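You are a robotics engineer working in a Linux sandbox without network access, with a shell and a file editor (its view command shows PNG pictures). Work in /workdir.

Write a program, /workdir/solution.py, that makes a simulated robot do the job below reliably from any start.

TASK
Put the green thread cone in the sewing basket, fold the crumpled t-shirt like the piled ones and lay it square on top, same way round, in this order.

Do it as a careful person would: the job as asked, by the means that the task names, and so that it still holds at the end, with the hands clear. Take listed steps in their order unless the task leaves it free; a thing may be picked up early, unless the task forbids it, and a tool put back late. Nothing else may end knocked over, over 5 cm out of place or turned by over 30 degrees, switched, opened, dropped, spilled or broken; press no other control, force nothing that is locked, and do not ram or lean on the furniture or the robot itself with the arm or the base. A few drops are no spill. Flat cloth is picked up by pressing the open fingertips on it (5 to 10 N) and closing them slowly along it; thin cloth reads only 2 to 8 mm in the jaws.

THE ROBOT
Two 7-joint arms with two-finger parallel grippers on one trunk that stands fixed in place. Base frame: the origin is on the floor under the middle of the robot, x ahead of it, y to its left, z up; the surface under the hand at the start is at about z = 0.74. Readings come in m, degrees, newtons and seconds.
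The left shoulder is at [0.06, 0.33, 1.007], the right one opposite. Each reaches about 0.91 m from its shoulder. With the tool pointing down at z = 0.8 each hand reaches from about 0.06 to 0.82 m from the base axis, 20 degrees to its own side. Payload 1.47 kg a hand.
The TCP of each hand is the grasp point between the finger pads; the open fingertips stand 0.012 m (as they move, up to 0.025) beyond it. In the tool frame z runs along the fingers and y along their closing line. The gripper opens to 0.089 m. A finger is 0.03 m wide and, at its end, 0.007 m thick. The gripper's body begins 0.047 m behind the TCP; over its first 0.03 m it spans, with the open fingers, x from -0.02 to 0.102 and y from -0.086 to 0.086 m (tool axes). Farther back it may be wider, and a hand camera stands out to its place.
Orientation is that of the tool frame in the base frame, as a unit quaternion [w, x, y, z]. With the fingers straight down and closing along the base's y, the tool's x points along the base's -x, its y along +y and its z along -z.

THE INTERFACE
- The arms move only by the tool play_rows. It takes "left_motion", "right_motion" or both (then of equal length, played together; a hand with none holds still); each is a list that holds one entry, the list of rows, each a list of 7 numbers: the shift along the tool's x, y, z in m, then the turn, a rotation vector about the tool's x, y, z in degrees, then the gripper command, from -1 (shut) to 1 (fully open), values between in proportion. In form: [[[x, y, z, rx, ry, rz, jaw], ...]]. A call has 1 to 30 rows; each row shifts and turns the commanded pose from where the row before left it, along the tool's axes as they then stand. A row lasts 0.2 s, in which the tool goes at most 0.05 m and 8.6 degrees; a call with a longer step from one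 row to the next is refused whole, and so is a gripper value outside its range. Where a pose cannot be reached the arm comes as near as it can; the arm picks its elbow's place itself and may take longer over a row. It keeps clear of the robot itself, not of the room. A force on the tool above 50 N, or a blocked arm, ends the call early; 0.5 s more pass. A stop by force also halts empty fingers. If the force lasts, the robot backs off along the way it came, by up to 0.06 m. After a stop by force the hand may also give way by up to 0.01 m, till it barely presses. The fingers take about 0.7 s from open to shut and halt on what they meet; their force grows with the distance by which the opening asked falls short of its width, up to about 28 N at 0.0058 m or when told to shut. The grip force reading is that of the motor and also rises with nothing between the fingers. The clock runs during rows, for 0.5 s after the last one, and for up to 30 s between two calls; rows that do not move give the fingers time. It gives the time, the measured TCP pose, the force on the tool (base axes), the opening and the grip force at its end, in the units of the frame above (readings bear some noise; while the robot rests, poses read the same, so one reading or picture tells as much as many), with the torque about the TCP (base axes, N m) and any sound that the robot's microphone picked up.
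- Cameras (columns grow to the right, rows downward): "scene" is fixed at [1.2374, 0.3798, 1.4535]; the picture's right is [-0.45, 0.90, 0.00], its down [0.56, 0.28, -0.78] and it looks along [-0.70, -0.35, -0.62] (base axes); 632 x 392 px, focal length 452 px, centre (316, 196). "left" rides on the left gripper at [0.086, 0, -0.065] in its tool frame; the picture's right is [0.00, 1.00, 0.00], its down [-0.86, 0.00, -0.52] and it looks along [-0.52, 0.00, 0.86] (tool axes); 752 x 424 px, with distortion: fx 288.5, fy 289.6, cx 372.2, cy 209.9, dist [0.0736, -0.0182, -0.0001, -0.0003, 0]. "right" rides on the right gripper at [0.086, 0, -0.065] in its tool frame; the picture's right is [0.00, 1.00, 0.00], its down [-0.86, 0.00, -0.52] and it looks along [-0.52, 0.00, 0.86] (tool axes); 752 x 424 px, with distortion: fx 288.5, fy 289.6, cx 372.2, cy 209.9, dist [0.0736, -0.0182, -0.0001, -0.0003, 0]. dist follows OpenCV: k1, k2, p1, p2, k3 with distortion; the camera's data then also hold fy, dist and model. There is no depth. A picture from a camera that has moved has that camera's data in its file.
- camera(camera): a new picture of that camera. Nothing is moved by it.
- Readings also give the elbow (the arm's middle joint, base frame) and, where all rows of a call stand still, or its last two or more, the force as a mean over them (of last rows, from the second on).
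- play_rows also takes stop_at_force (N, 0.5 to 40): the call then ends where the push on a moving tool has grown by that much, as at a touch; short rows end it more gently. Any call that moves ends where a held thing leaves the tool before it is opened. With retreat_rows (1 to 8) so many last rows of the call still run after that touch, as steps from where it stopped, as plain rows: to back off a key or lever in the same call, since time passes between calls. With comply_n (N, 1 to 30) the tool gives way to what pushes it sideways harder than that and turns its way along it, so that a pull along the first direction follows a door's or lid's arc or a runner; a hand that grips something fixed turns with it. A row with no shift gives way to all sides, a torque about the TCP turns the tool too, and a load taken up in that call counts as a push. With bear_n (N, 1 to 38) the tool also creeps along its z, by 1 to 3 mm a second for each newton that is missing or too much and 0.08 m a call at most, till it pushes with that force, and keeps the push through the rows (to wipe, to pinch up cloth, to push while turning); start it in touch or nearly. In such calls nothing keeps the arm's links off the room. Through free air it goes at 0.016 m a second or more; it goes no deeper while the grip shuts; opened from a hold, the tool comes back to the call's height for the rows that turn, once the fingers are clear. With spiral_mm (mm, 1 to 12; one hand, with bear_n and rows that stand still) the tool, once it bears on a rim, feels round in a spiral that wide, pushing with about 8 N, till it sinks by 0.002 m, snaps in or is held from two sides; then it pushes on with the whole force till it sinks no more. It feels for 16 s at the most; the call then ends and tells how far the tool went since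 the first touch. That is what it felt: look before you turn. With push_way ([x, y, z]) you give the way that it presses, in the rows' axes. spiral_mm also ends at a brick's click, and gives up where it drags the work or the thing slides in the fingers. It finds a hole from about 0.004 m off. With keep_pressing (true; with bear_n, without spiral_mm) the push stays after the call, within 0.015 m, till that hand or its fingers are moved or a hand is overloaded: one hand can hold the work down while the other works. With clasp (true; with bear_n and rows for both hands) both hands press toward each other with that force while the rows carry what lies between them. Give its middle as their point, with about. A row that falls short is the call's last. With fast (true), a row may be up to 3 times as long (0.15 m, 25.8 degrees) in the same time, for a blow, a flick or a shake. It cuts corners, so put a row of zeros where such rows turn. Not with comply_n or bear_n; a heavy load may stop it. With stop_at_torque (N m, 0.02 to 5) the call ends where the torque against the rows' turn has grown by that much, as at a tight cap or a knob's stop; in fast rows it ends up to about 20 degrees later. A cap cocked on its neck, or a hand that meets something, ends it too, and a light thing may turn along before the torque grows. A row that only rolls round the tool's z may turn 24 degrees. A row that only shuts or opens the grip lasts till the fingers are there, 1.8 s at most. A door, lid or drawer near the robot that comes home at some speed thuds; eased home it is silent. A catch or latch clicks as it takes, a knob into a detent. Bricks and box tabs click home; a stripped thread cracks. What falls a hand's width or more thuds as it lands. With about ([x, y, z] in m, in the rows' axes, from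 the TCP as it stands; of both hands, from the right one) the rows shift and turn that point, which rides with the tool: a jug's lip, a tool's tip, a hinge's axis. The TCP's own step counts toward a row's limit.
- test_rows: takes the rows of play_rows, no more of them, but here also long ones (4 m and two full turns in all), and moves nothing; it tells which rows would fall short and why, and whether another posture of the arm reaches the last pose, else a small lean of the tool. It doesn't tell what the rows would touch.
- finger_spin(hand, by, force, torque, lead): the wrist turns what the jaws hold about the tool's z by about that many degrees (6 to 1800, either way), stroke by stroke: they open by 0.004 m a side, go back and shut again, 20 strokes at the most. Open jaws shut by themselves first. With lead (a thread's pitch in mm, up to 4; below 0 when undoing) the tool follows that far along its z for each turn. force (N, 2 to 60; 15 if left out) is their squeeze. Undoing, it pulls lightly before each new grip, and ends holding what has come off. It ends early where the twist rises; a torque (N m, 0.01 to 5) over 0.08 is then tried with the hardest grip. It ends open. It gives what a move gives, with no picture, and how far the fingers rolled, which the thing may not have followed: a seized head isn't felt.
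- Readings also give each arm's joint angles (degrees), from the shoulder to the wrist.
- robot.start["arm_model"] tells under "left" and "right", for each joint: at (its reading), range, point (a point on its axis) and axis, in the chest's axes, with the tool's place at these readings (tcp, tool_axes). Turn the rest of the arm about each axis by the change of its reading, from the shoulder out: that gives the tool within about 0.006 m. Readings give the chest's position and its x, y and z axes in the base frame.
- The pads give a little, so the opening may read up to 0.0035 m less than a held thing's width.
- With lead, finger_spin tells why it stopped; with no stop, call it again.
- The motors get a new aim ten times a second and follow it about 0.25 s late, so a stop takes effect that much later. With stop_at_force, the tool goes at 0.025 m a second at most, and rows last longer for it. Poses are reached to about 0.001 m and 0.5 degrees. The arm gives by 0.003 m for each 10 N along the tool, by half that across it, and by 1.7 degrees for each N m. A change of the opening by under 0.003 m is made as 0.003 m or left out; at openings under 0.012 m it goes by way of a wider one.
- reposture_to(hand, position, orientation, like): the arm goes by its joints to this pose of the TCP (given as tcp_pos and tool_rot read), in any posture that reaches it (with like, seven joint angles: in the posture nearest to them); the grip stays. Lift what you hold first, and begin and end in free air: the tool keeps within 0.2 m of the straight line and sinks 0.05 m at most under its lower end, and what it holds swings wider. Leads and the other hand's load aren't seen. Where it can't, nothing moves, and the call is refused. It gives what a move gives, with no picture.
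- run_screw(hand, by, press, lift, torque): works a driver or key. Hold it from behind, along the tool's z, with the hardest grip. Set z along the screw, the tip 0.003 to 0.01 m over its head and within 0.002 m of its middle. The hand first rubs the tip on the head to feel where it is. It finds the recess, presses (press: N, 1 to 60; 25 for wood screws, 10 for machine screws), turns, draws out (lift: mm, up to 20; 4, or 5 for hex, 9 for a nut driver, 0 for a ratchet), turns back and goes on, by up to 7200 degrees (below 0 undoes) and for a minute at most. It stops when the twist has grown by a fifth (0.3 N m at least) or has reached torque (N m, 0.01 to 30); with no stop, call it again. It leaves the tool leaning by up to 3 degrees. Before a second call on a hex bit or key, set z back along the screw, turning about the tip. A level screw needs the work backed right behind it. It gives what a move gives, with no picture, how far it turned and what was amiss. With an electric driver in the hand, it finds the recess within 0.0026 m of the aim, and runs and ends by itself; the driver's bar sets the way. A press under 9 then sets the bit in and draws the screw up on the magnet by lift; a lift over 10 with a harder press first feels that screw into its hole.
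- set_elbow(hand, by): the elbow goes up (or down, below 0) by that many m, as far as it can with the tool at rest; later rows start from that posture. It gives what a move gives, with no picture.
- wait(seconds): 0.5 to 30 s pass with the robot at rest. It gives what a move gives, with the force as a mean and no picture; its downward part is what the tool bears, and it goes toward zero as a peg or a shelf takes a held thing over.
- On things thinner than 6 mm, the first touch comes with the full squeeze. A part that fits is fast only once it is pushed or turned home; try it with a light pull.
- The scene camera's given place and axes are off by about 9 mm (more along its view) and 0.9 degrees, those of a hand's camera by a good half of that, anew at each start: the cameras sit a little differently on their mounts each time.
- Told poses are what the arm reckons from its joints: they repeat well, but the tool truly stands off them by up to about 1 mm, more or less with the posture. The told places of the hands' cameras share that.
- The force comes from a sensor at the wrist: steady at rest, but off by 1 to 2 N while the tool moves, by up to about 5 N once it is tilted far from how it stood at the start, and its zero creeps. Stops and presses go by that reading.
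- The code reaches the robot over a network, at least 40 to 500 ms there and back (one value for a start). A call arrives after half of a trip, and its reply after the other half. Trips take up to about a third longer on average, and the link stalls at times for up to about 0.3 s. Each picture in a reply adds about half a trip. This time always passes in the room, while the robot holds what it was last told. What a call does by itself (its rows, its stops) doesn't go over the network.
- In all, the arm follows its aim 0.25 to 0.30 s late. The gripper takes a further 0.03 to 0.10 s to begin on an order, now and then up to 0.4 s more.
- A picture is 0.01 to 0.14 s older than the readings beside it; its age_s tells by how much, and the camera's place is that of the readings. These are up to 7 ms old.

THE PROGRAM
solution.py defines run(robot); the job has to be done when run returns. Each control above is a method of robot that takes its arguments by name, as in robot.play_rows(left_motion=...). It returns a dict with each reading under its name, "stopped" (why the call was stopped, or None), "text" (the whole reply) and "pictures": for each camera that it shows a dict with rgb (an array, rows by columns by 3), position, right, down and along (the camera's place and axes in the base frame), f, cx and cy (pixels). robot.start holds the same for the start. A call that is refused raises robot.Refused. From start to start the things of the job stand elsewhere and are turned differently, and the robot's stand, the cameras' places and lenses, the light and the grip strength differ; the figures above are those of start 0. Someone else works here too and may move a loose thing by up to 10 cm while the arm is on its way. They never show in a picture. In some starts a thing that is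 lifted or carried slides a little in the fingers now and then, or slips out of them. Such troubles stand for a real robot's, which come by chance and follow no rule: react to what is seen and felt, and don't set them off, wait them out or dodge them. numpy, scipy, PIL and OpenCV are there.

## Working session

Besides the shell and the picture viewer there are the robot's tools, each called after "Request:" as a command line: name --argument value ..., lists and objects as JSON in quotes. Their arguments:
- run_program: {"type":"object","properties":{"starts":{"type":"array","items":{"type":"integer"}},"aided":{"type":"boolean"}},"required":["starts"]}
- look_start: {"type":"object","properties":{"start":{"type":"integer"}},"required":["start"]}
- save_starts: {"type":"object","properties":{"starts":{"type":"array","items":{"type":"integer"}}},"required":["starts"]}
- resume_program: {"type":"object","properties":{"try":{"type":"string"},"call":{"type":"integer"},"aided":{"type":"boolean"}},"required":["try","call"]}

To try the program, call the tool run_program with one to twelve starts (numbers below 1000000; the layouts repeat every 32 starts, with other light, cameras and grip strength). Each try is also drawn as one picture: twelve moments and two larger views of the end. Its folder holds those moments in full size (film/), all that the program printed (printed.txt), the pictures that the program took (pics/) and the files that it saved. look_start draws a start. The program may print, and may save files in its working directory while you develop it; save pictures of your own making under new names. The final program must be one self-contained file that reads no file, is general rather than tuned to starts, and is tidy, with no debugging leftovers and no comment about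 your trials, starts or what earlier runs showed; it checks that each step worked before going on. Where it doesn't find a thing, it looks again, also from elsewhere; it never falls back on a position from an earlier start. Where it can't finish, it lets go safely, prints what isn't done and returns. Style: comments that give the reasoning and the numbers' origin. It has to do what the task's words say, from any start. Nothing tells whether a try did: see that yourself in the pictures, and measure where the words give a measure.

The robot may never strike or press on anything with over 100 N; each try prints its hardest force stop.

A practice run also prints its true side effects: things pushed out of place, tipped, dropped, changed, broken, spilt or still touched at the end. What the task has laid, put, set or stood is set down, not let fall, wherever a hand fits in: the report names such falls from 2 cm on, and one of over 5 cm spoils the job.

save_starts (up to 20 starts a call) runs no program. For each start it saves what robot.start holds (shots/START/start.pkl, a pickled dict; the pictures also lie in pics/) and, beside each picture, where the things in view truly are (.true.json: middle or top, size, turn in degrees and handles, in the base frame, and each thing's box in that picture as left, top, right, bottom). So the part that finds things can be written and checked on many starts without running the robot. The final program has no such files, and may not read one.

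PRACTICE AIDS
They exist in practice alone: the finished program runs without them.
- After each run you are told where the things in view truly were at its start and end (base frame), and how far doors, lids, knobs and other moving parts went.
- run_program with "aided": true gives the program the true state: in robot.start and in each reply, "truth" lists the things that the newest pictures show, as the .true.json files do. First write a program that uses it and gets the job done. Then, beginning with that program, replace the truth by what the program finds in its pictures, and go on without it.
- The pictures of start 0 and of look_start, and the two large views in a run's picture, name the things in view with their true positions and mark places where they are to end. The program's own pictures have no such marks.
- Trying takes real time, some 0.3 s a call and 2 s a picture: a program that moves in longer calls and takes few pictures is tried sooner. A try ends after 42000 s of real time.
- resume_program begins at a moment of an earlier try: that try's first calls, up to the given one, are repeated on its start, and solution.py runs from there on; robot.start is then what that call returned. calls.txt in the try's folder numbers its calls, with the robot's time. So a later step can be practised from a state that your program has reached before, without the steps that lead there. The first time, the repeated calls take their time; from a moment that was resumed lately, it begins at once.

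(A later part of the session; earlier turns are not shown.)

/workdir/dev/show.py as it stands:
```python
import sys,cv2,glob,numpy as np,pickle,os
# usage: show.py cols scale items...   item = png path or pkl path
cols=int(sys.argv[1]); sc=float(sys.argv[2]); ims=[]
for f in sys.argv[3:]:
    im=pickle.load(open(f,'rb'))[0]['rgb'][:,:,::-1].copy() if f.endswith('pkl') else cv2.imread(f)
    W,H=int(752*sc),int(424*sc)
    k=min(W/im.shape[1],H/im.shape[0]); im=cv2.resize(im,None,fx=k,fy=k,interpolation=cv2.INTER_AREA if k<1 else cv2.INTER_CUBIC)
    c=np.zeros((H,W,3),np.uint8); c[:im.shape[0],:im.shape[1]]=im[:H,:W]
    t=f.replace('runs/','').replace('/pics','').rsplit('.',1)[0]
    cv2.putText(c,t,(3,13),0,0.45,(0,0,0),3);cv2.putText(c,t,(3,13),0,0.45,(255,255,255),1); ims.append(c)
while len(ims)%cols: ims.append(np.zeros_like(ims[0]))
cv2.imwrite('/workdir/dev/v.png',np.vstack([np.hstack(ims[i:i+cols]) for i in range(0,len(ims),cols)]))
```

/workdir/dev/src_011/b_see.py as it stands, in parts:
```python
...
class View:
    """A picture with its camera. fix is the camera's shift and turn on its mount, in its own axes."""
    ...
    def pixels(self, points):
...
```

Request:
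run_program --starts '[1,7,10,13,4,27,16,3,22,26,0,21]' --aided true

```text
start 1: the program ran to its end; ended at 340 s after 202 calls; force stops 0; side effects: none; picture: runs/012_start1/film.png
truly, at the start (base frame, m): green thread cone middle [0.283, -0.217, 0.783], turned 83.0 degrees; tee basket top [0.506, 0.405, 0.744], turned -62.0 degrees; yellow t-shirt middle [0.514, 0.039, 0.764], its own corners (two of the hem, then the upper outer ends) [[0.497, 0.065, 0.741], [0.494, 0.039, 0.741], [0.553, 0.001, 0.741], [0.433, 0.026, 0.747]], the middle of its top edge [0.571, 0.061, 0.75], 23% lying open; sewing basket middle [0.506, 0.405, 0.765], turned -62.0 degrees; folded yellow t-shirt middle [0.466, -0.429, 0.771], turned -68.0 degrees; folded yellow t-shirt middle [0.479, -0.431, 0.75], turned -70.0 degrees
truly, at the end (base frame, m): green thread cone middle [0.514, 0.409, 0.787], turned 159.0 degrees; yellow t-shirt middle [0.452, -0.432, 0.802], its own corners (two of the hem, then the upper outer ends) [[0.505, -0.367, 0.786], [0.539, -0.455, 0.791], [0.446, -0.408, 0.803], [0.491, -0.451, 0.795]], the middle of its top edge [0.568, -0.401, 0.783], 26% lying open; folded yellow t-shirt middle [0.466, -0.429, 0.771], turned -68.0 degrees; sewing basket middle [0.507, 0.405, 0.765], turned -62.0 degrees; folded yellow t-shirt middle [0.479, -0.431, 0.75], turned -70.0 degrees

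start 7: the program ran to its end; ended at 423 s after 203 calls; force stops 0; side effects: none; picture: runs/012_start7/film.png
truly, at the start (base frame, m): green thread cone middle [0.243, -0.265, 0.783], turned 101.0 degrees; tee basket top [0.41, 0.446, 0.744], turned -81.0 degrees; yellow t-shirt middle [0.511, 0.043, 0.764], its own corners (two of the hem, then the upper outer ends) [[0.502, 0.072, 0.741], [0.491, 0.049, 0.741], [0.536, -0.005, 0.741], [0.429, 0.055, 0.747]], the middle of its top edge [0.571, 0.046, 0.75], 23% lying open; folded yellow t-shirt middle [0.462, -0.333, 0.771], turned -77.0 degrees; folded yellow t-shirt middle [0.476, -0.331, 0.75], turned -79.0 degrees; sewing basket middle [0.41, 0.446, 0.765], turned -81.0 degrees
truly, at the end (base frame, m): green thread cone middle [0.415, 0.447, 0.787], turned -170.0 degrees; tee basket top [0.411, 0.446, 0.744], turned -81.0 degrees; yellow t-shirt middle [0.432, 0.041, 0.75], its own corners (two of the hem, then the upper outer ends) [[0.471, 0.242, 0.742], [0.472, 0.259, 0.742], [0.552, -0.034, 0.748], [0.471, -0.079, 0.743]], the middle of its top edge [0.348, -0.123, 0.762], 60% lying open; folded yellow t-shirt middle [0.462, -0.333, 0.771], turned -77.0 degrees; sewing basket middle [0.411, 0.446, 0.765], turned -81.0 degrees; folded yellow t-shirt middle [0.476, -0.331, 0.75], turned -79.0 degrees
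Not done: the shirt could not be spread out

start 10: the program ran to its end; ended at 399 s after 218 calls; force stops 0; side effects: none; picture: runs/012_start10/film.png
truly, at the start (base frame, m): green thread cone middle [0.294, -0.198, 0.783], turned -109.0 degrees; tee basket top [0.586, 0.44, 0.744], turned -106.0 degrees; yellow t-shirt middle [0.504, -0.034, 0.764], its own corners (two of the hem, then the upper outer ends) [[0.497, -0.004, 0.741], [0.485, -0.026, 0.741], [0.527, -0.083, 0.741], [0.423, -0.017, 0.747]], the middle of its top edge [0.565, -0.034, 0.75], 23% lying open; sewing basket middle [0.586, 0.44, 0.765], turned -106.0 degrees
truly, at the end (base frame, m): green thread cone middle [0.591, 0.44, 0.787], turned -33.0 degrees; tee basket top [0.586, 0.441, 0.744], turned -106.0 degrees; yellow t-shirt middle [0.523, 0.004, 0.745], its own corners (two of the hem, then the upper outer ends) [[0.36, -0.147, 0.767], [0.358, 0.15, 0.759], [0.641, 0.234, 0.745], [0.62, -0.2, 0.741]], the middle of its top edge [0.719, 0.007, 0.746], 84% lying open; folded yellow t-shirt middle [0.604, -0.355, 0.771], turned -106.0 degrees; sewing basket middle [0.586, 0.441, 0.765], turned -106.0 degrees
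Not done: the shirt could not be spread out

start 13: the program ran to its end; ended at 404 s after 201 calls; force stops 0; side effects: none; picture: runs/012_start13/film.png
truly, at the start (base frame, m): green thread cone middle [0.35, -0.145, 0.783], turned 17.0 degrees; tee basket top [0.534, 0.368, 0.744], turned -62.0 degrees; yellow t-shirt middle [0.449, -0.036, 0.764], its own corners (two of the hem, then the upper outer ends) [[0.443, -0.006, 0.741], [0.43, -0.027, 0.741], [0.469, -0.086, 0.741], [0.369, -0.016, 0.747]], the middle of its top edge [0.509, -0.039, 0.75], 24% lying open; folded yellow t-shirt middle [0.549, -0.405, 0.771], turned -112.0 degrees; folded yellow t-shirt middle [0.555, -0.411, 0.75], turned -115.0 degrees; sewing basket middle [0.534, 0.368, 0.765], turned -62.0 degrees
truly, at the end (base frame, m): green thread cone middle [0.535, 0.367, 0.787], turned 77.0 degrees; tee basket top [0.534, 0.368, 0.744], turned -62.0 degrees; yellow t-shirt middle [0.472, -0.017, 0.748], its own corners (two of the hem, then the upper outer ends) [[0.326, 0.151, 0.743], [0.492, 0.161, 0.742], [0.692, 0.016, 0.747], [0.339, -0.161, 0.743]], the middle of its top edge [0.558, -0.157, 0.743], 68% lying open; folded yellow t-shirt middle [0.549, -0.405, 0.771], turned -112.0 degrees; sewing basket middle [0.534, 0.368, 0.765], turned -62.0 degrees; folded yellow t-shirt middle [0.555, -0.411, 0.75], turned -115.0 degrees
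Not done: the shirt could not be spread out

start 4: the program ran to its end; ended at 380 s after 201 calls; force stops 0; side effects: none; picture: runs/012_start4/film.png
truly, at the start (base frame, m): green thread cone middle [0.389, -0.327, 0.783], turned -50.0 degrees; tee basket top [0.375, 0.287, 0.744], turned -85.0 degrees; yellow t-shirt middle [0.53, -0.111, 0.764], its own corners (two of the hem, then the upper outer ends) [[0.529, -0.08, 0.741], [0.513, -0.1, 0.741], [0.544, -0.163, 0.741], [0.454, -0.079, 0.747]], the middle of its top edge [0.59, -0.122, 0.75], 23% lying open; sewing basket middle [0.375, 0.287, 0.765], turned -85.0 degrees; folded yellow t-shirt middle [0.565, -0.485, 0.771], turned -92.0 degrees; folded yellow t-shirt middle [0.575, -0.496, 0.75], turned -95.0 degrees
truly, at the end (base frame, m): green thread cone middle [0.373, 0.291, 0.787], turned 70.0 degrees; tee basket top [0.376, 0.287, 0.744], turned -85.0 degrees; yellow t-shirt middle [0.449, -0.078, 0.749], its own corners (two of the hem, then the upper outer ends) [[0.427, -0.287, 0.742], [0.421, -0.217, 0.742], [0.331, 0.112, 0.741], [0.666, -0.13, 0.748]], the middle of its top edge [0.509, 0.06, 0.747], 67% lying open; sewing basket middle [0.376, 0.287, 0.765], turned -85.0 degrees; folded yellow t-shirt middle [0.565, -0.485, 0.771], turned -92.0 degrees; folded yellow t-shirt middle [0.575, -0.496, 0.75], turned -95.0 degrees
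Not done: the shirt could not be spread out

start 27: the program ran to its end; ended at 383 s after 206 calls; force stops 0; side effects: none; picture: runs/012_start27/film.png
truly, at the start (base frame, m): green thread cone middle [0.314, -0.194, 0.783], turned 140.0 degrees; tee basket top [0.45, 0.546, 0.744], turned -90.0 degrees; yellow t-shirt middle [0.504, 0.079, 0.764], its own corners (two of the hem, then the upper outer ends) [[0.501, 0.109, 0.741], [0.486, 0.089, 0.741], [0.52, 0.027, 0.741], [0.426, 0.106, 0.747]], the middle of its top edge [0.564, 0.07, 0.75], 23% lying open; sewing basket middle [0.45, 0.546, 0.765], turned -90.0 degrees; folded yellow t-shirt middle [0.535, -0.22, 0.771], turned -87.0 degrees; folded yellow t-shirt middle [0.547, -0.226, 0.75], turned -90.0 degrees
truly, at the end (base frame, m): green thread cone middle [0.462, 0.545, 0.787], turned -129.0 degrees; tee basket top [0.45, 0.546, 0.744], turned -90.0 degrees; yellow t-shirt middle [0.515, 0.199, 0.75], its own corners (two of the hem, then the upper outer ends) [[0.364, 0.151, 0.748], [0.309, 0.199, 0.744], [0.539, 0.28, 0.742], [0.66, 0.212, 0.767]], the middle of its top edge [0.598, 0.258, 0.742], 65% lying open; sewing basket middle [0.45, 0.546, 0.765], turned -90.0 degrees; folded yellow t-shirt middle [0.535, -0.22, 0.771], turned -87.0 degrees; folded yellow t-shirt middle [0.547, -0.226, 0.75], turned -90.0 degrees
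Not done: the shirt could not be spread out

start 16: the program ran to its end; ended at 276 s after 161 calls; force stops 0; side effects: none; picture: runs/012_start16/film.png
truly, at the start (base frame, m): green thread cone middle [0.245, -0.208, 0.783], turned -107.0 degrees; tee basket top [0.373, 0.369, 0.744], turned -104.0 degrees; yellow t-shirt middle [0.48, -0.08, 0.764], its own corners (two of the hem, then the upper outer ends) [[0.464, -0.053, 0.741], [0.459, -0.078, 0.741], [0.515, -0.121, 0.741], [0.397, -0.086, 0.747]], the middle of its top edge [0.538, -0.063, 0.75], 23% lying open; sewing basket middle [0.373, 0.369, 0.765], turned -104.0 degrees; folded yellow t-shirt middle [0.334, -0.401, 0.771], turned -92.0 degrees; folded yellow t-shirt middle [0.345, -0.412, 0.75], turned -94.0 degrees
truly, at the end (base frame, m): green thread cone middle [0.38, 0.367, 0.787], turned -33.0 degrees; tee basket top [0.374, 0.369, 0.744], turned -104.0 degrees; yellow t-shirt middle [0.512, -0.001, 0.746], its own corners (two of the hem, then the upper outer ends) [[0.356, -0.145, 0.764], [0.36, 0.145, 0.76], [0.607, 0.184, 0.741], [0.589, -0.224, 0.741]], the middle of its top edge [0.709, -0.004, 0.742], 84% lying open; folded yellow t-shirt middle [0.334, -0.401, 0.771], turned -92.0 degrees; sewing basket middle [0.374, 0.369, 0.765], turned -104.0 degrees; folded yellow t-shirt middle [0.345, -0.412, 0.75], turned -94.0 degrees
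Not done: a hand missed the cloth

start 3: the program ran to its end; ended at 463 s after 257 calls; force stops 0; side effects: none; picture: runs/012_start3/film.png
truly, at the start (base frame, m): green thread cone middle [0.373, -0.266, 0.783], turned 61.0 degrees; tee basket top [0.499, 0.402, 0.744], turned -120.0 degrees; yellow t-shirt middle [0.598, -0.012, 0.764], its own corners (two of the hem, then the upper outer ends) [[0.586, 0.017, 0.741], [0.577, -0.007, 0.741], [0.628, -0.057, 0.741], [0.515, -0.007, 0.747]], the middle of its top edge [0.658, -0.003, 0.75], 23% lying open; sewing basket middle [0.499, 0.402, 0.765], turned -120.0 degrees
truly, at the end (base frame, m): green thread cone middle [0.496, 0.407, 0.787], turned 136.0 degrees; tee basket top [0.5, 0.402, 0.744], turned -120.0 degrees; yellow t-shirt middle [0.662, -0.395, 0.804], its own corners (two of the hem, then the upper outer ends) [[0.746, -0.332, 0.791], [0.703, -0.403, 0.794], [0.707, -0.389, 0.815], [0.691, -0.433, 0.794]], the middle of its top edge [0.757, -0.415, 0.808], 25% lying open; sewing basket middle [0.5, 0.402, 0.765], turned -120.0 degrees

start 22: the program ran to its end; ended at 386 s after 204 calls; force stops 0; side effects: none; picture: runs/012_start22/film.png
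truly, at the start (base frame, m): green thread cone middle [0.371, -0.363, 0.783], turned 166.0 degrees; tee basket top [0.534, 0.207, 0.744], turned -54.0 degrees; yellow t-shirt middle [0.589, -0.208, 0.764], its own corners (two of the hem, then the upper outer ends) [[0.582, -0.178, 0.741], [0.57, -0.2, 0.741], [0.612, -0.257, 0.741], [0.508, -0.19, 0.747]], the middle of its top edge [0.65, -0.209, 0.75], 23% lying open; sewing basket middle [0.534, 0.207, 0.765], turned -54.0 degrees
truly, at the end (base frame, m): green thread cone middle [0.526, 0.213, 0.787], turned -150.0 degrees; tee basket top [0.535, 0.206, 0.744], turned -54.0 degrees; yellow t-shirt middle [0.512, -0.091, 0.745], its own corners (two of the hem, then the upper outer ends) [[0.36, 0.058, 0.765], [0.354, -0.212, 0.764], [0.604, -0.33, 0.752], [0.631, 0.12, 0.759]], the middle of its top edge [0.698, -0.1, 0.742], 84% lying open; sewing basket middle [0.535, 0.206, 0.765], turned -54.0 degrees
Not done: the shirt could not be spread out

start 26: the program ran to its end; ended at 473 s after 236 calls; force stops 0; side effects: none; picture: runs/012_start26/film.png
truly, at the start (base frame, m): green thread cone middle [0.507, 0.058, 0.783], turned -56.0 degrees; tee basket top [0.624, 0.577, 0.744], turned -112.0 degrees; yellow t-shirt middle [0.664, 0.219, 0.764], its own corners (two of the hem, then the upper outer ends) [[0.645, 0.243, 0.741], [0.643, 0.218, 0.741], [0.705, 0.183, 0.741], [0.583, 0.201, 0.747]], the middle of its top edge [0.719, 0.243, 0.75], 23% lying open; folded yellow t-shirt middle [0.657, -0.168, 0.771], turned -79.0 degrees; folded yellow t-shirt middle [0.671, -0.167, 0.75], turned -81.0 degrees; sewing basket middle [0.624, 0.577, 0.765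], turned -112.0 degrees
truly, at the end (base frame, m): green thread cone middle [0.626, 0.576, 0.787], turned 4.0 degrees; tee basket top [0.624, 0.577, 0.744], turned -112.0 degrees; yellow t-shirt middle [0.599, 0.133, 0.749], its own corners (two of the hem, then the upper outer ends) [[0.516, -0.057, 0.764], [0.416, 0.182, 0.759], [0.625, 0.337, 0.774], [0.743, -0.021, 0.747]], the middle of its top edge [0.762, 0.208, 0.742], 69% lying open; sewing basket middle [0.624, 0.577, 0.765], turned -112.0 degrees; folded yellow t-shirt middle [0.657, -0.168, 0.771], turned -79.0 degrees; folded yellow t-shirt middle [0.671, -0.167, 0.75], turned -81.0 degrees
Not done: the shirt could not be spread out

start 0: the program ran to its end; ended at 339 s after 191 calls; force stops 0; side effects: none; picture: runs/012_start0/film.png
truly, at the start (base frame, m): green thread cone middle [0.522, -0.333, 0.783], turned -23.0 degrees; tee basket top [0.62, 0.317, 0.744], turned -110.0 degrees; yellow t-shirt middle [0.658, -0.097, 0.764], its own corners (two of the hem, then the upper outer ends) [[0.654, -0.067, 0.741], [0.64, -0.088, 0.741], [0.677, -0.148, 0.741], [0.579, -0.073, 0.747]], the middle of its top edge [0.719, -0.103, 0.75], 24% lying open; sewing basket middle [0.62, 0.317, 0.765], turned -110.0 degrees
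truly, at the end (base frame, m): green thread cone middle [0.633, 0.318, 0.787], turned 23.0 degrees; tee basket top [0.627, 0.321, 0.744], turned -108.0 degrees; yellow t-shirt middle [0.549, -0.017, 0.745], its own corners (two of the hem, then the upper outer ends) [[0.385, -0.141, 0.755], [0.4, 0.127, 0.767], [0.676, 0.203, 0.753], [0.633, -0.218, 0.741]], the middle of its top edge [0.744, -0.036, 0.742], 83% lying open; sewing basket middle [0.627, 0.321, 0.765], turned -108.0 degrees; folded yellow t-shirt middle [0.732, -0.452, 0.771], turned -111.0 degrees; folded yellow t-shirt middle [0.738, -0.459, 0.75], turned -113.0 degrees
Not done: a hand missed the cloth

start 21: the program ran to its end; ended at 388 s after 227 calls; force stops 0; side effects: none; picture: runs/012_start21/film.png
truly, at the start (base frame, m): green thread cone middle [0.567, -0.358, 0.783], turned 129.0 degrees; tee basket top [0.592, 0.288, 0.744], turned -97.0 degrees; yellow t-shirt middle [0.7, -0.11, 0.764], its own corners (two of the hem, then the upper outer ends) [[0.681, -0.086, 0.741], [0.679, -0.111, 0.741], [0.741, -0.145, 0.741], [0.619, -0.129, 0.747]], the middle of its top edge [0.755, -0.085, 0.75], 23% lying open; sewing basket middle [0.592, 0.288, 0.765], turned -97.0 degrees
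truly, at the end (base frame, m): green thread cone middle [0.587, 0.283, 0.787], turned -157.0 degrees; tee basket top [0.593, 0.288, 0.744], turned -97.0 degrees; yellow t-shirt middle [0.669, -0.531, 0.803], its own corners (two of the hem, then the upper outer ends) [[0.709, -0.474, 0.786], [0.685, -0.569, 0.784], [0.734, -0.516, 0.813], [0.716, -0.557, 0.791]], the middle of its top edge [0.771, -0.571, 0.793], 23% lying open; sewing basket middle [0.593, 0.288, 0.765], turned -97.0 degrees; folded yellow t-shirt middle [0.655, -0.534, 0.771], turned -96.0 degrees; folded yellow t-shirt middle [0.665, -0.549, 0.75], turned -98.0 degrees
```

```bash
cd /workdir; for n in 1 3 21; do ls runs/012_start$n/*.pkl | tail -19 | sed 's#.*/##; s/.pkl//' | tr '\n' ' '; echo; grep "STRIP\|TROUBLE" runs/012_start$n/log.txt | cut -c1-120; done; f(){ ls runs/012_start$1/*_run.pkl | tail -1; ls runs/012_start$1/*_fold_side.pkl; ls runs/012_start$1/*_pile_up.pkl | sed -n 2p; }; H=125 W=125 python3 dev/mp.py 4 1.45 $(f 1) $(f 3) $(f 21)
```

```text
098_run 108_change_hands 121_run 133_run 139_fold 146_fold_side 152_fold 158_fold_side 161_fold_side 167_fold 174_pile_up 178_pile_up 183_pile_up 185_pile_up 187_pile_up 190_pile_up 194_pile_up 197_pile_up 198_pile_up 
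   STRIP [0.329 0.019] -0.9 length 0.399 width 0.174
   STRIP [0.51  0.014] -0.4 length 0.212 width 0.179
160_run 172_run 185_run 191_fold 198_fold_side 201_fold_side 207_fold 213_fold_side 216_fold_side 222_fold 229_pile_up 232_pile_up 237_pile_up 239_pile_up 241_pile_up 244_pile_up 249_pile_up 252_pile_up 253_pile_up 
   STRIP [0.326 0.016] -2.6 length 0.402 width 0.191
   STRIP [0.511 0.005] -1.1 length 0.214 width 0.191
134_change_hands 148_run 162_run 168_fold 172_fold_side 175_fold_side 181_fold 186_fold_side 189_fold_side 195_fold 199_pile_up 202_pile_up 207_pile_up 209_pile_up 211_pile_up 214_pile_up 219_pile_up 222_pile_up 223_pile_up 
   STRIP [0.408 0.008] -4.4 length 0.404 width 0.194
   STRIP [ 0.572 -0.007] -6.7 length 0.213 width 0.190
```

View /workdir/dev/v.png

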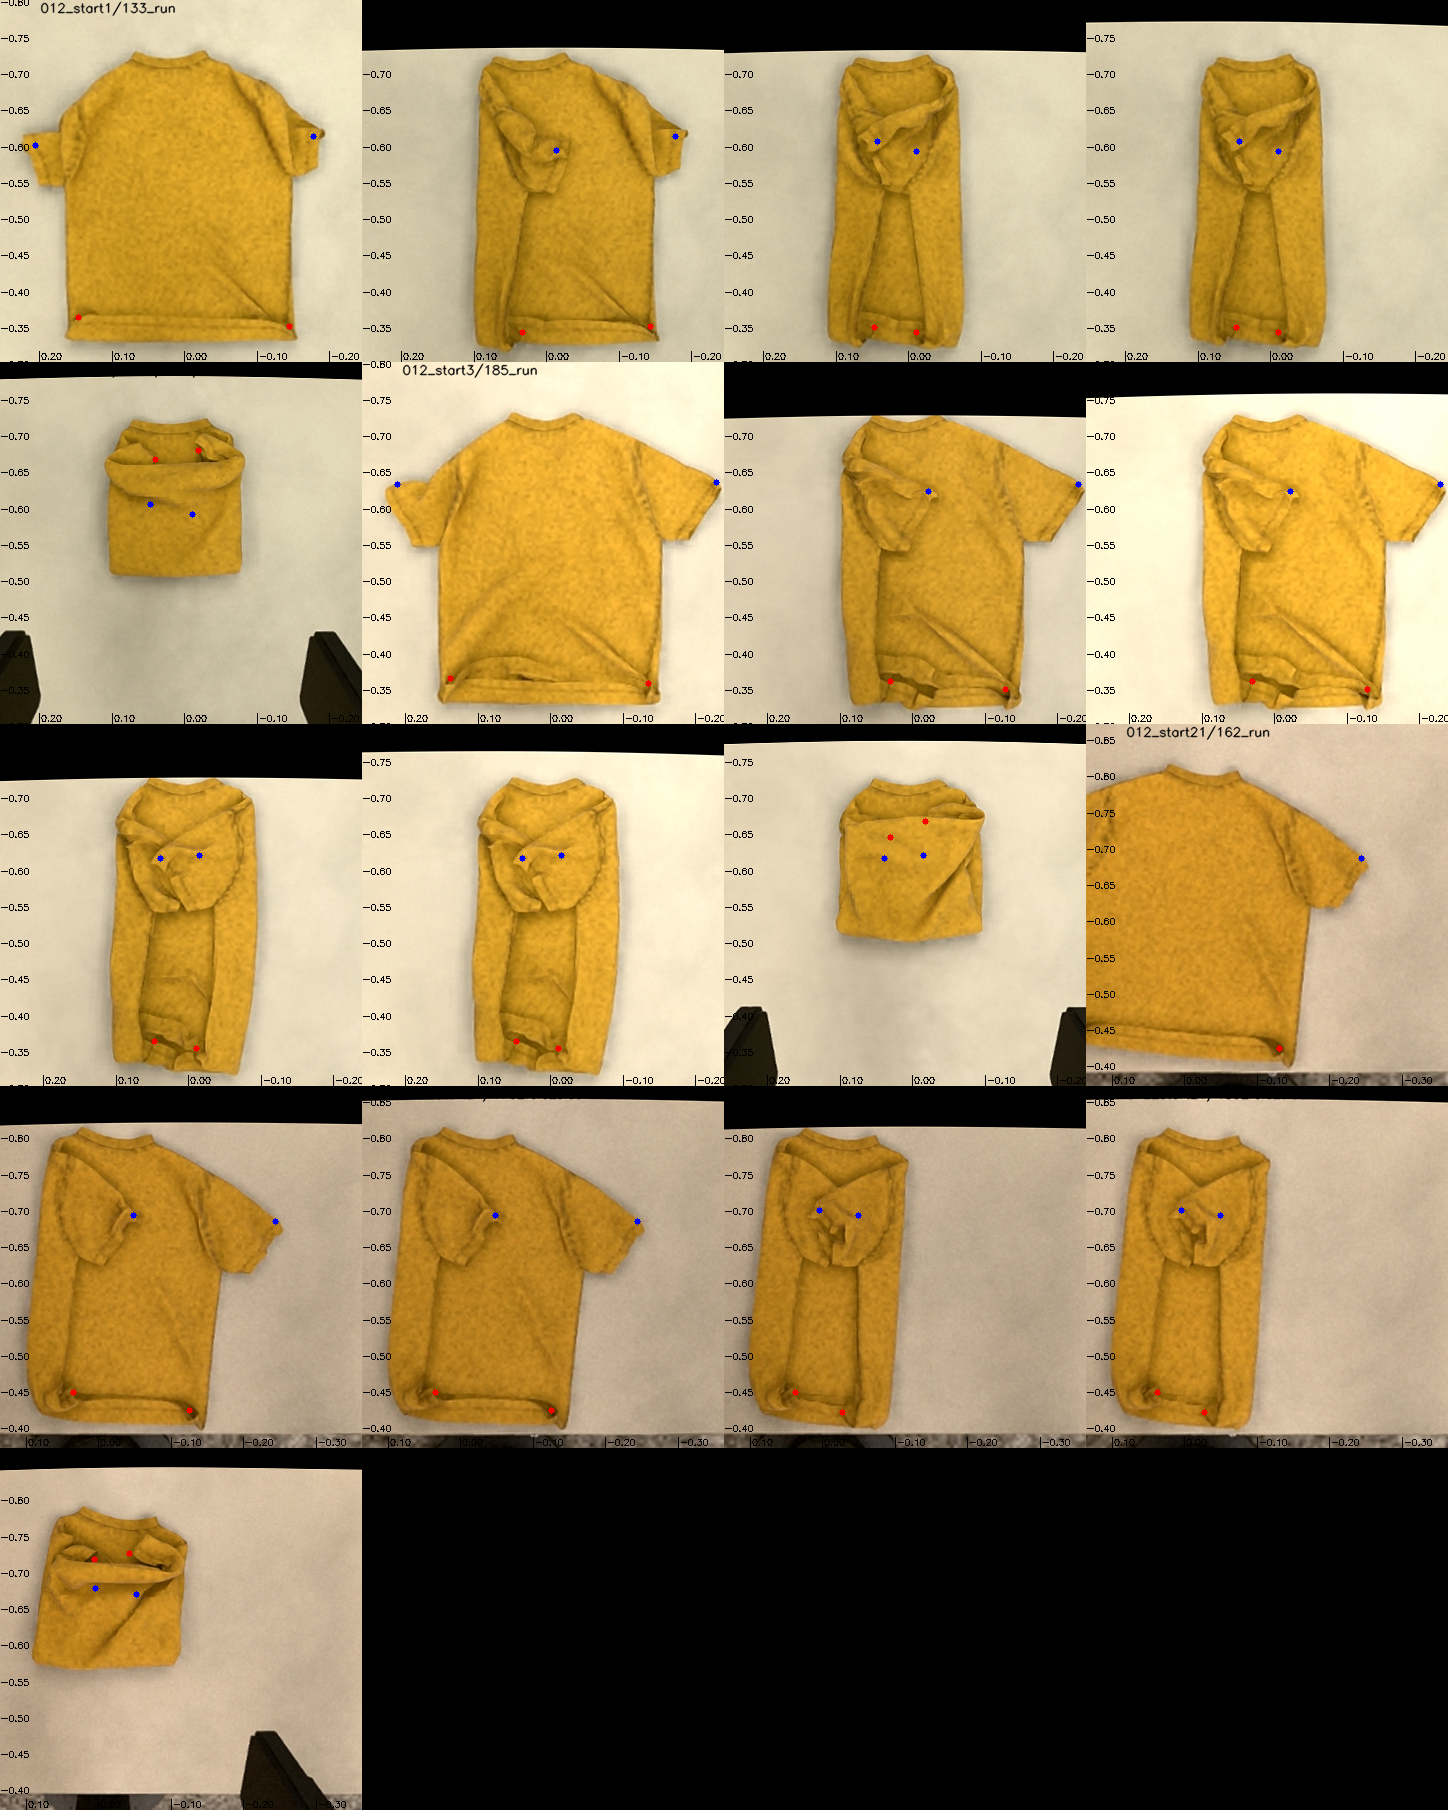

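```bash
cd /workdir; f(){ ls runs/012_start$1/*_pile_up.pkl | sed -n '3p;8,9p'; }; python3 dev/show.py 3 0.63 $(f 1) $(f 3) $(f 21); cp dev/v.png dev/v3.png; python3 - <<'EOF'
import pickle,glob,cv2,numpy as np
exec(''.join(open(f).read() for f in sorted(glob.glob('src/[a-d]_*.py'))))
rows=[]
for n in (1,3,21):
    F=sorted(glob.glob(f'runs/012_start{n}/*_pile_up.pkl')); ims=[]
    for f in [F[i] for i in (3,4,5,8)]:
        p=pickle.load(open(f,'rb')); t=[t for t in p[1] if t['name']=='yellow t-shirt']; v=View(p[0])
        c=v.pixels(np.array(t[0]['centre']) if t else p[3]['at']['right'][:3]).astype(int)
        im=np.pad(p[0]['rgb'],((100,100),(100,100),(0,0)))[c[1]+40:c[1]+150,c[0]+40:c[0]+160,::-1]
        ims.append(cv2.resize(im,(360,330),interpolation=cv2.INTER_CUBIC) if im.size else np.zeros((330,360,3),np.uint8))
    print(n,t); rows.append(np.hstack(ims))
cv2.imwrite('dev/v2.png',np.vstack(rows))
EOF
```

```text
1 [{'name': 'yellow t-shirt', 'centre': [0.452, -0.432, 0.802], 'corners': [[0.527, -0.325, 0.792], [0.338, -0.389, 0.798], [0.402, -0.545, 0.791], [0.592, -0.44, 0.793]], 'top_z': 0.831, 'own_corners': [[0.505, -0.367, 0.786], [0.539, -0.455, 0.791], [0.446, -0.408, 0.803], [0.491, -0.451, 0.795]], 'lies_open': 0.26, 'neck': [0.568, -0.401, 0.783]}]
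3 [{'name': 'yellow t-shirt', 'centre': [0.662, -0.395, 0.804], 'corners': [[0.608, -0.295, 0.789], [0.571, -0.466, 0.799], [0.743, -0.488, 0.79], [0.766, -0.336, 0.794]], 'top_z': 0.838, 'own_corners': [[0.746, -0.332, 0.791], [0.703, -0.403, 0.794], [0.707, -0.389, 0.815], [0.691, -0.433, 0.794]], 'lies_open': 0.25, 'neck': [0.757, -0.415, 0.808]}]
21 [{'name': 'yellow t-shirt', 'centre': [0.669, -0.531, 0.803], 'corners': [[0.59, -0.463, 0.796], [0.581, -0.592, 0.792], [0.763, -0.612, 0.786], [0.78, -0.465, 0.808]], 'top_z': 0.831, 'own_corners': [[0.709, -0.474, 0.786], [0.685, -0.569, 0.784], [0.734, -0.516, 0.813], [0.716, -0.557, 0.791]], 'lies_open': 0.23, 'neck': [0.771, -0.571, 0.793]}]
```

View /workdir/dev/v3.png

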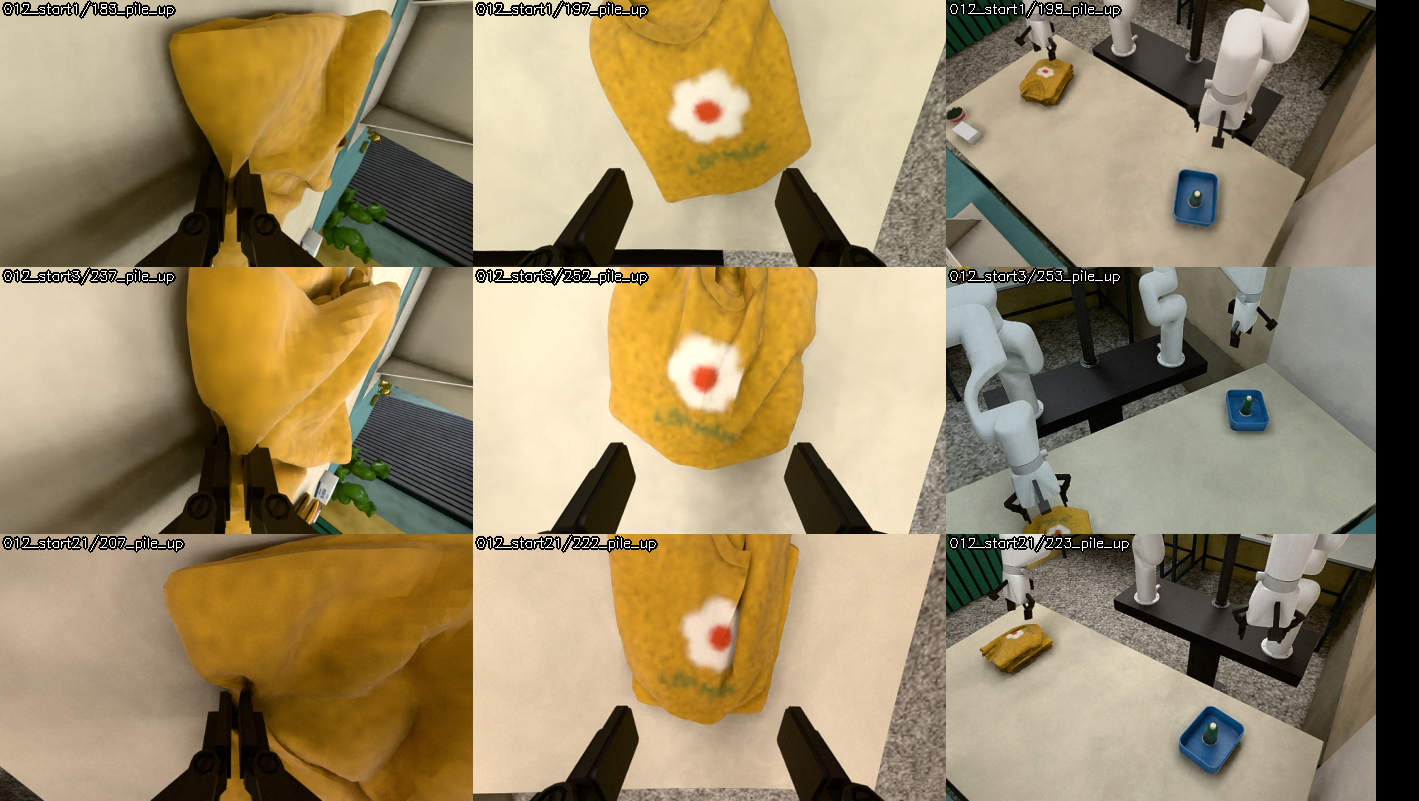

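View /workdir/dev/v2.png

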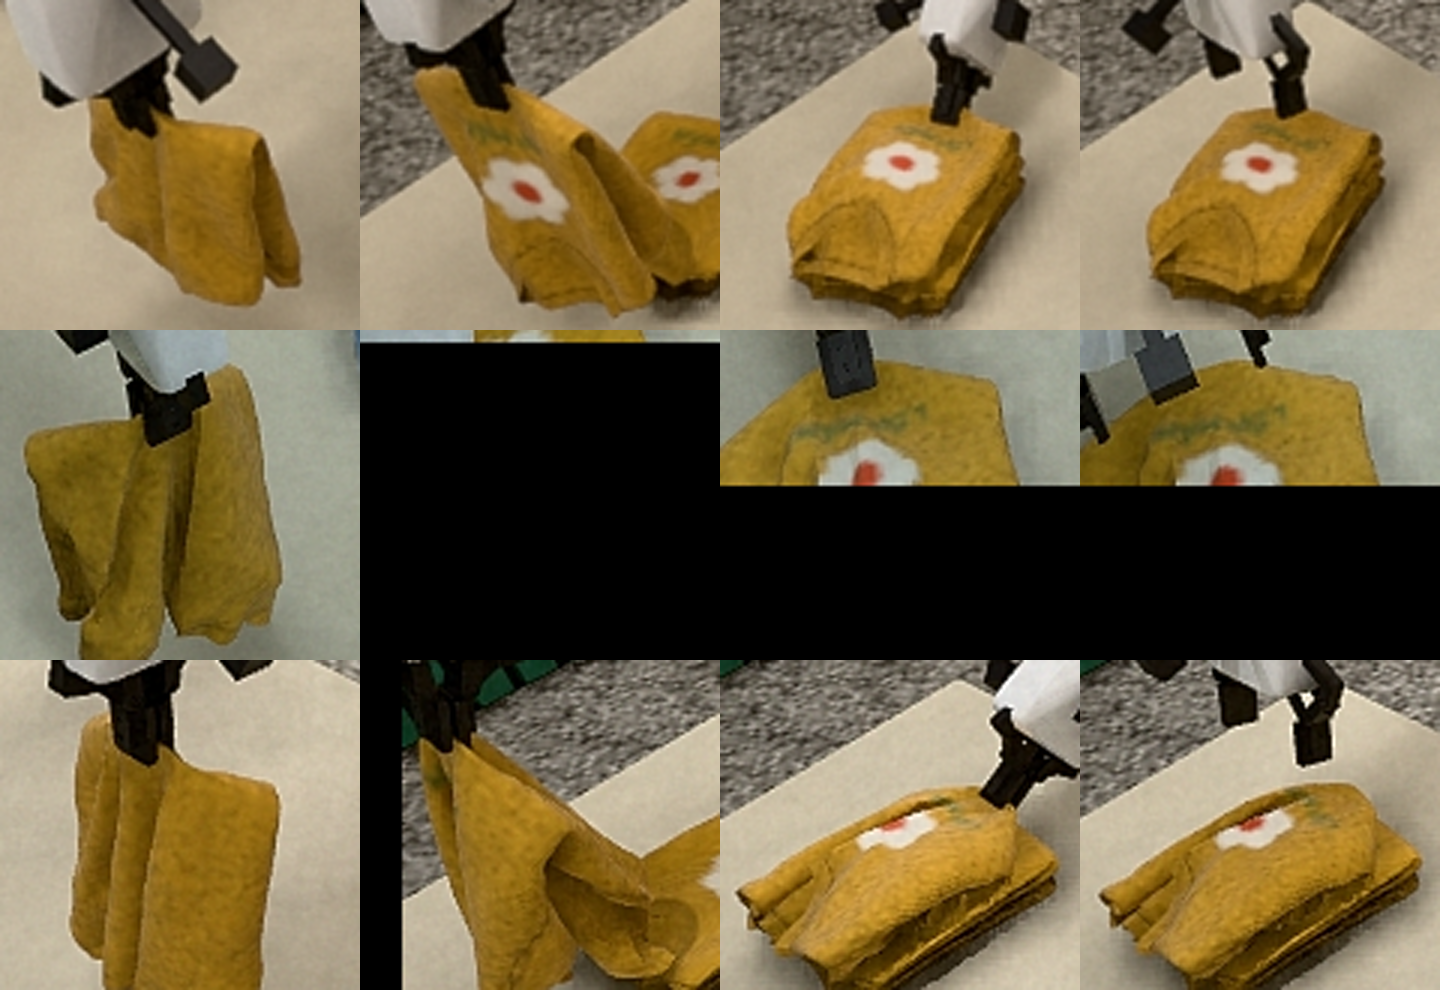

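```bash
cd /workdir; ls; ls dev src; wc -l src/*.py dev/*.py; ls tries 2>/dev/null | head -80
```

```text
dev
pics
runs
shots
solution.py
src
start0
dev:
aid.py
all.sh
build.sh
c1.py
dbg.py
ds.pkl
ds.py
e1.py
e2.py
f1.py
f2.py
f3.py
h1.py
k1.py
layouts.pkl
lib.py
m0.png
m1.png
m1.py
m2.png
m2.py
m3.png
mock.py
mont.py
mp.py
o1.py
seq.py
show.py
src_011
t1.py
t2.py
t3.py
t4.py
t5.py
t6.py
v.png
v2.png
v3.png
variants.py

src:
a_core.py
b_see.py
c_shirt.py
d_bench.py
e_cone.py
f_spread.py
g_fold.py
   302 src/a_core.py
   174 src/b_see.py
   164 src/c_shirt.py
   315 src/d_bench.py
   127 src/e_cone.py
   207 src/f_spread.py
   169 src/g_fold.py
    69 dev/aid.py
    24 dev/c1.py
    14 dev/dbg.py
    11 dev/ds.py
     9 dev/e1.py
    11 dev/e2.py
    17 dev/f1.py
     9 dev/f2.py
     9 dev/f3.py
    23 dev/h1.py
    19 dev/k1.py
   186 dev/lib.py
    20 dev/m1.py
    31 dev/m2.py
    74 dev/mock.py
    17 dev/mont.py
    25 dev/mp.py
    25 dev/o1.py
    32 dev/seq.py
    12 dev/show.py
    22 dev/t1.py
    24 dev/t2.py
    18 dev/t3.py
    56 dev/t4.py
   149 dev/t5.py
    13 dev/t6.py
    16 dev/variants.py
  2393 total
```

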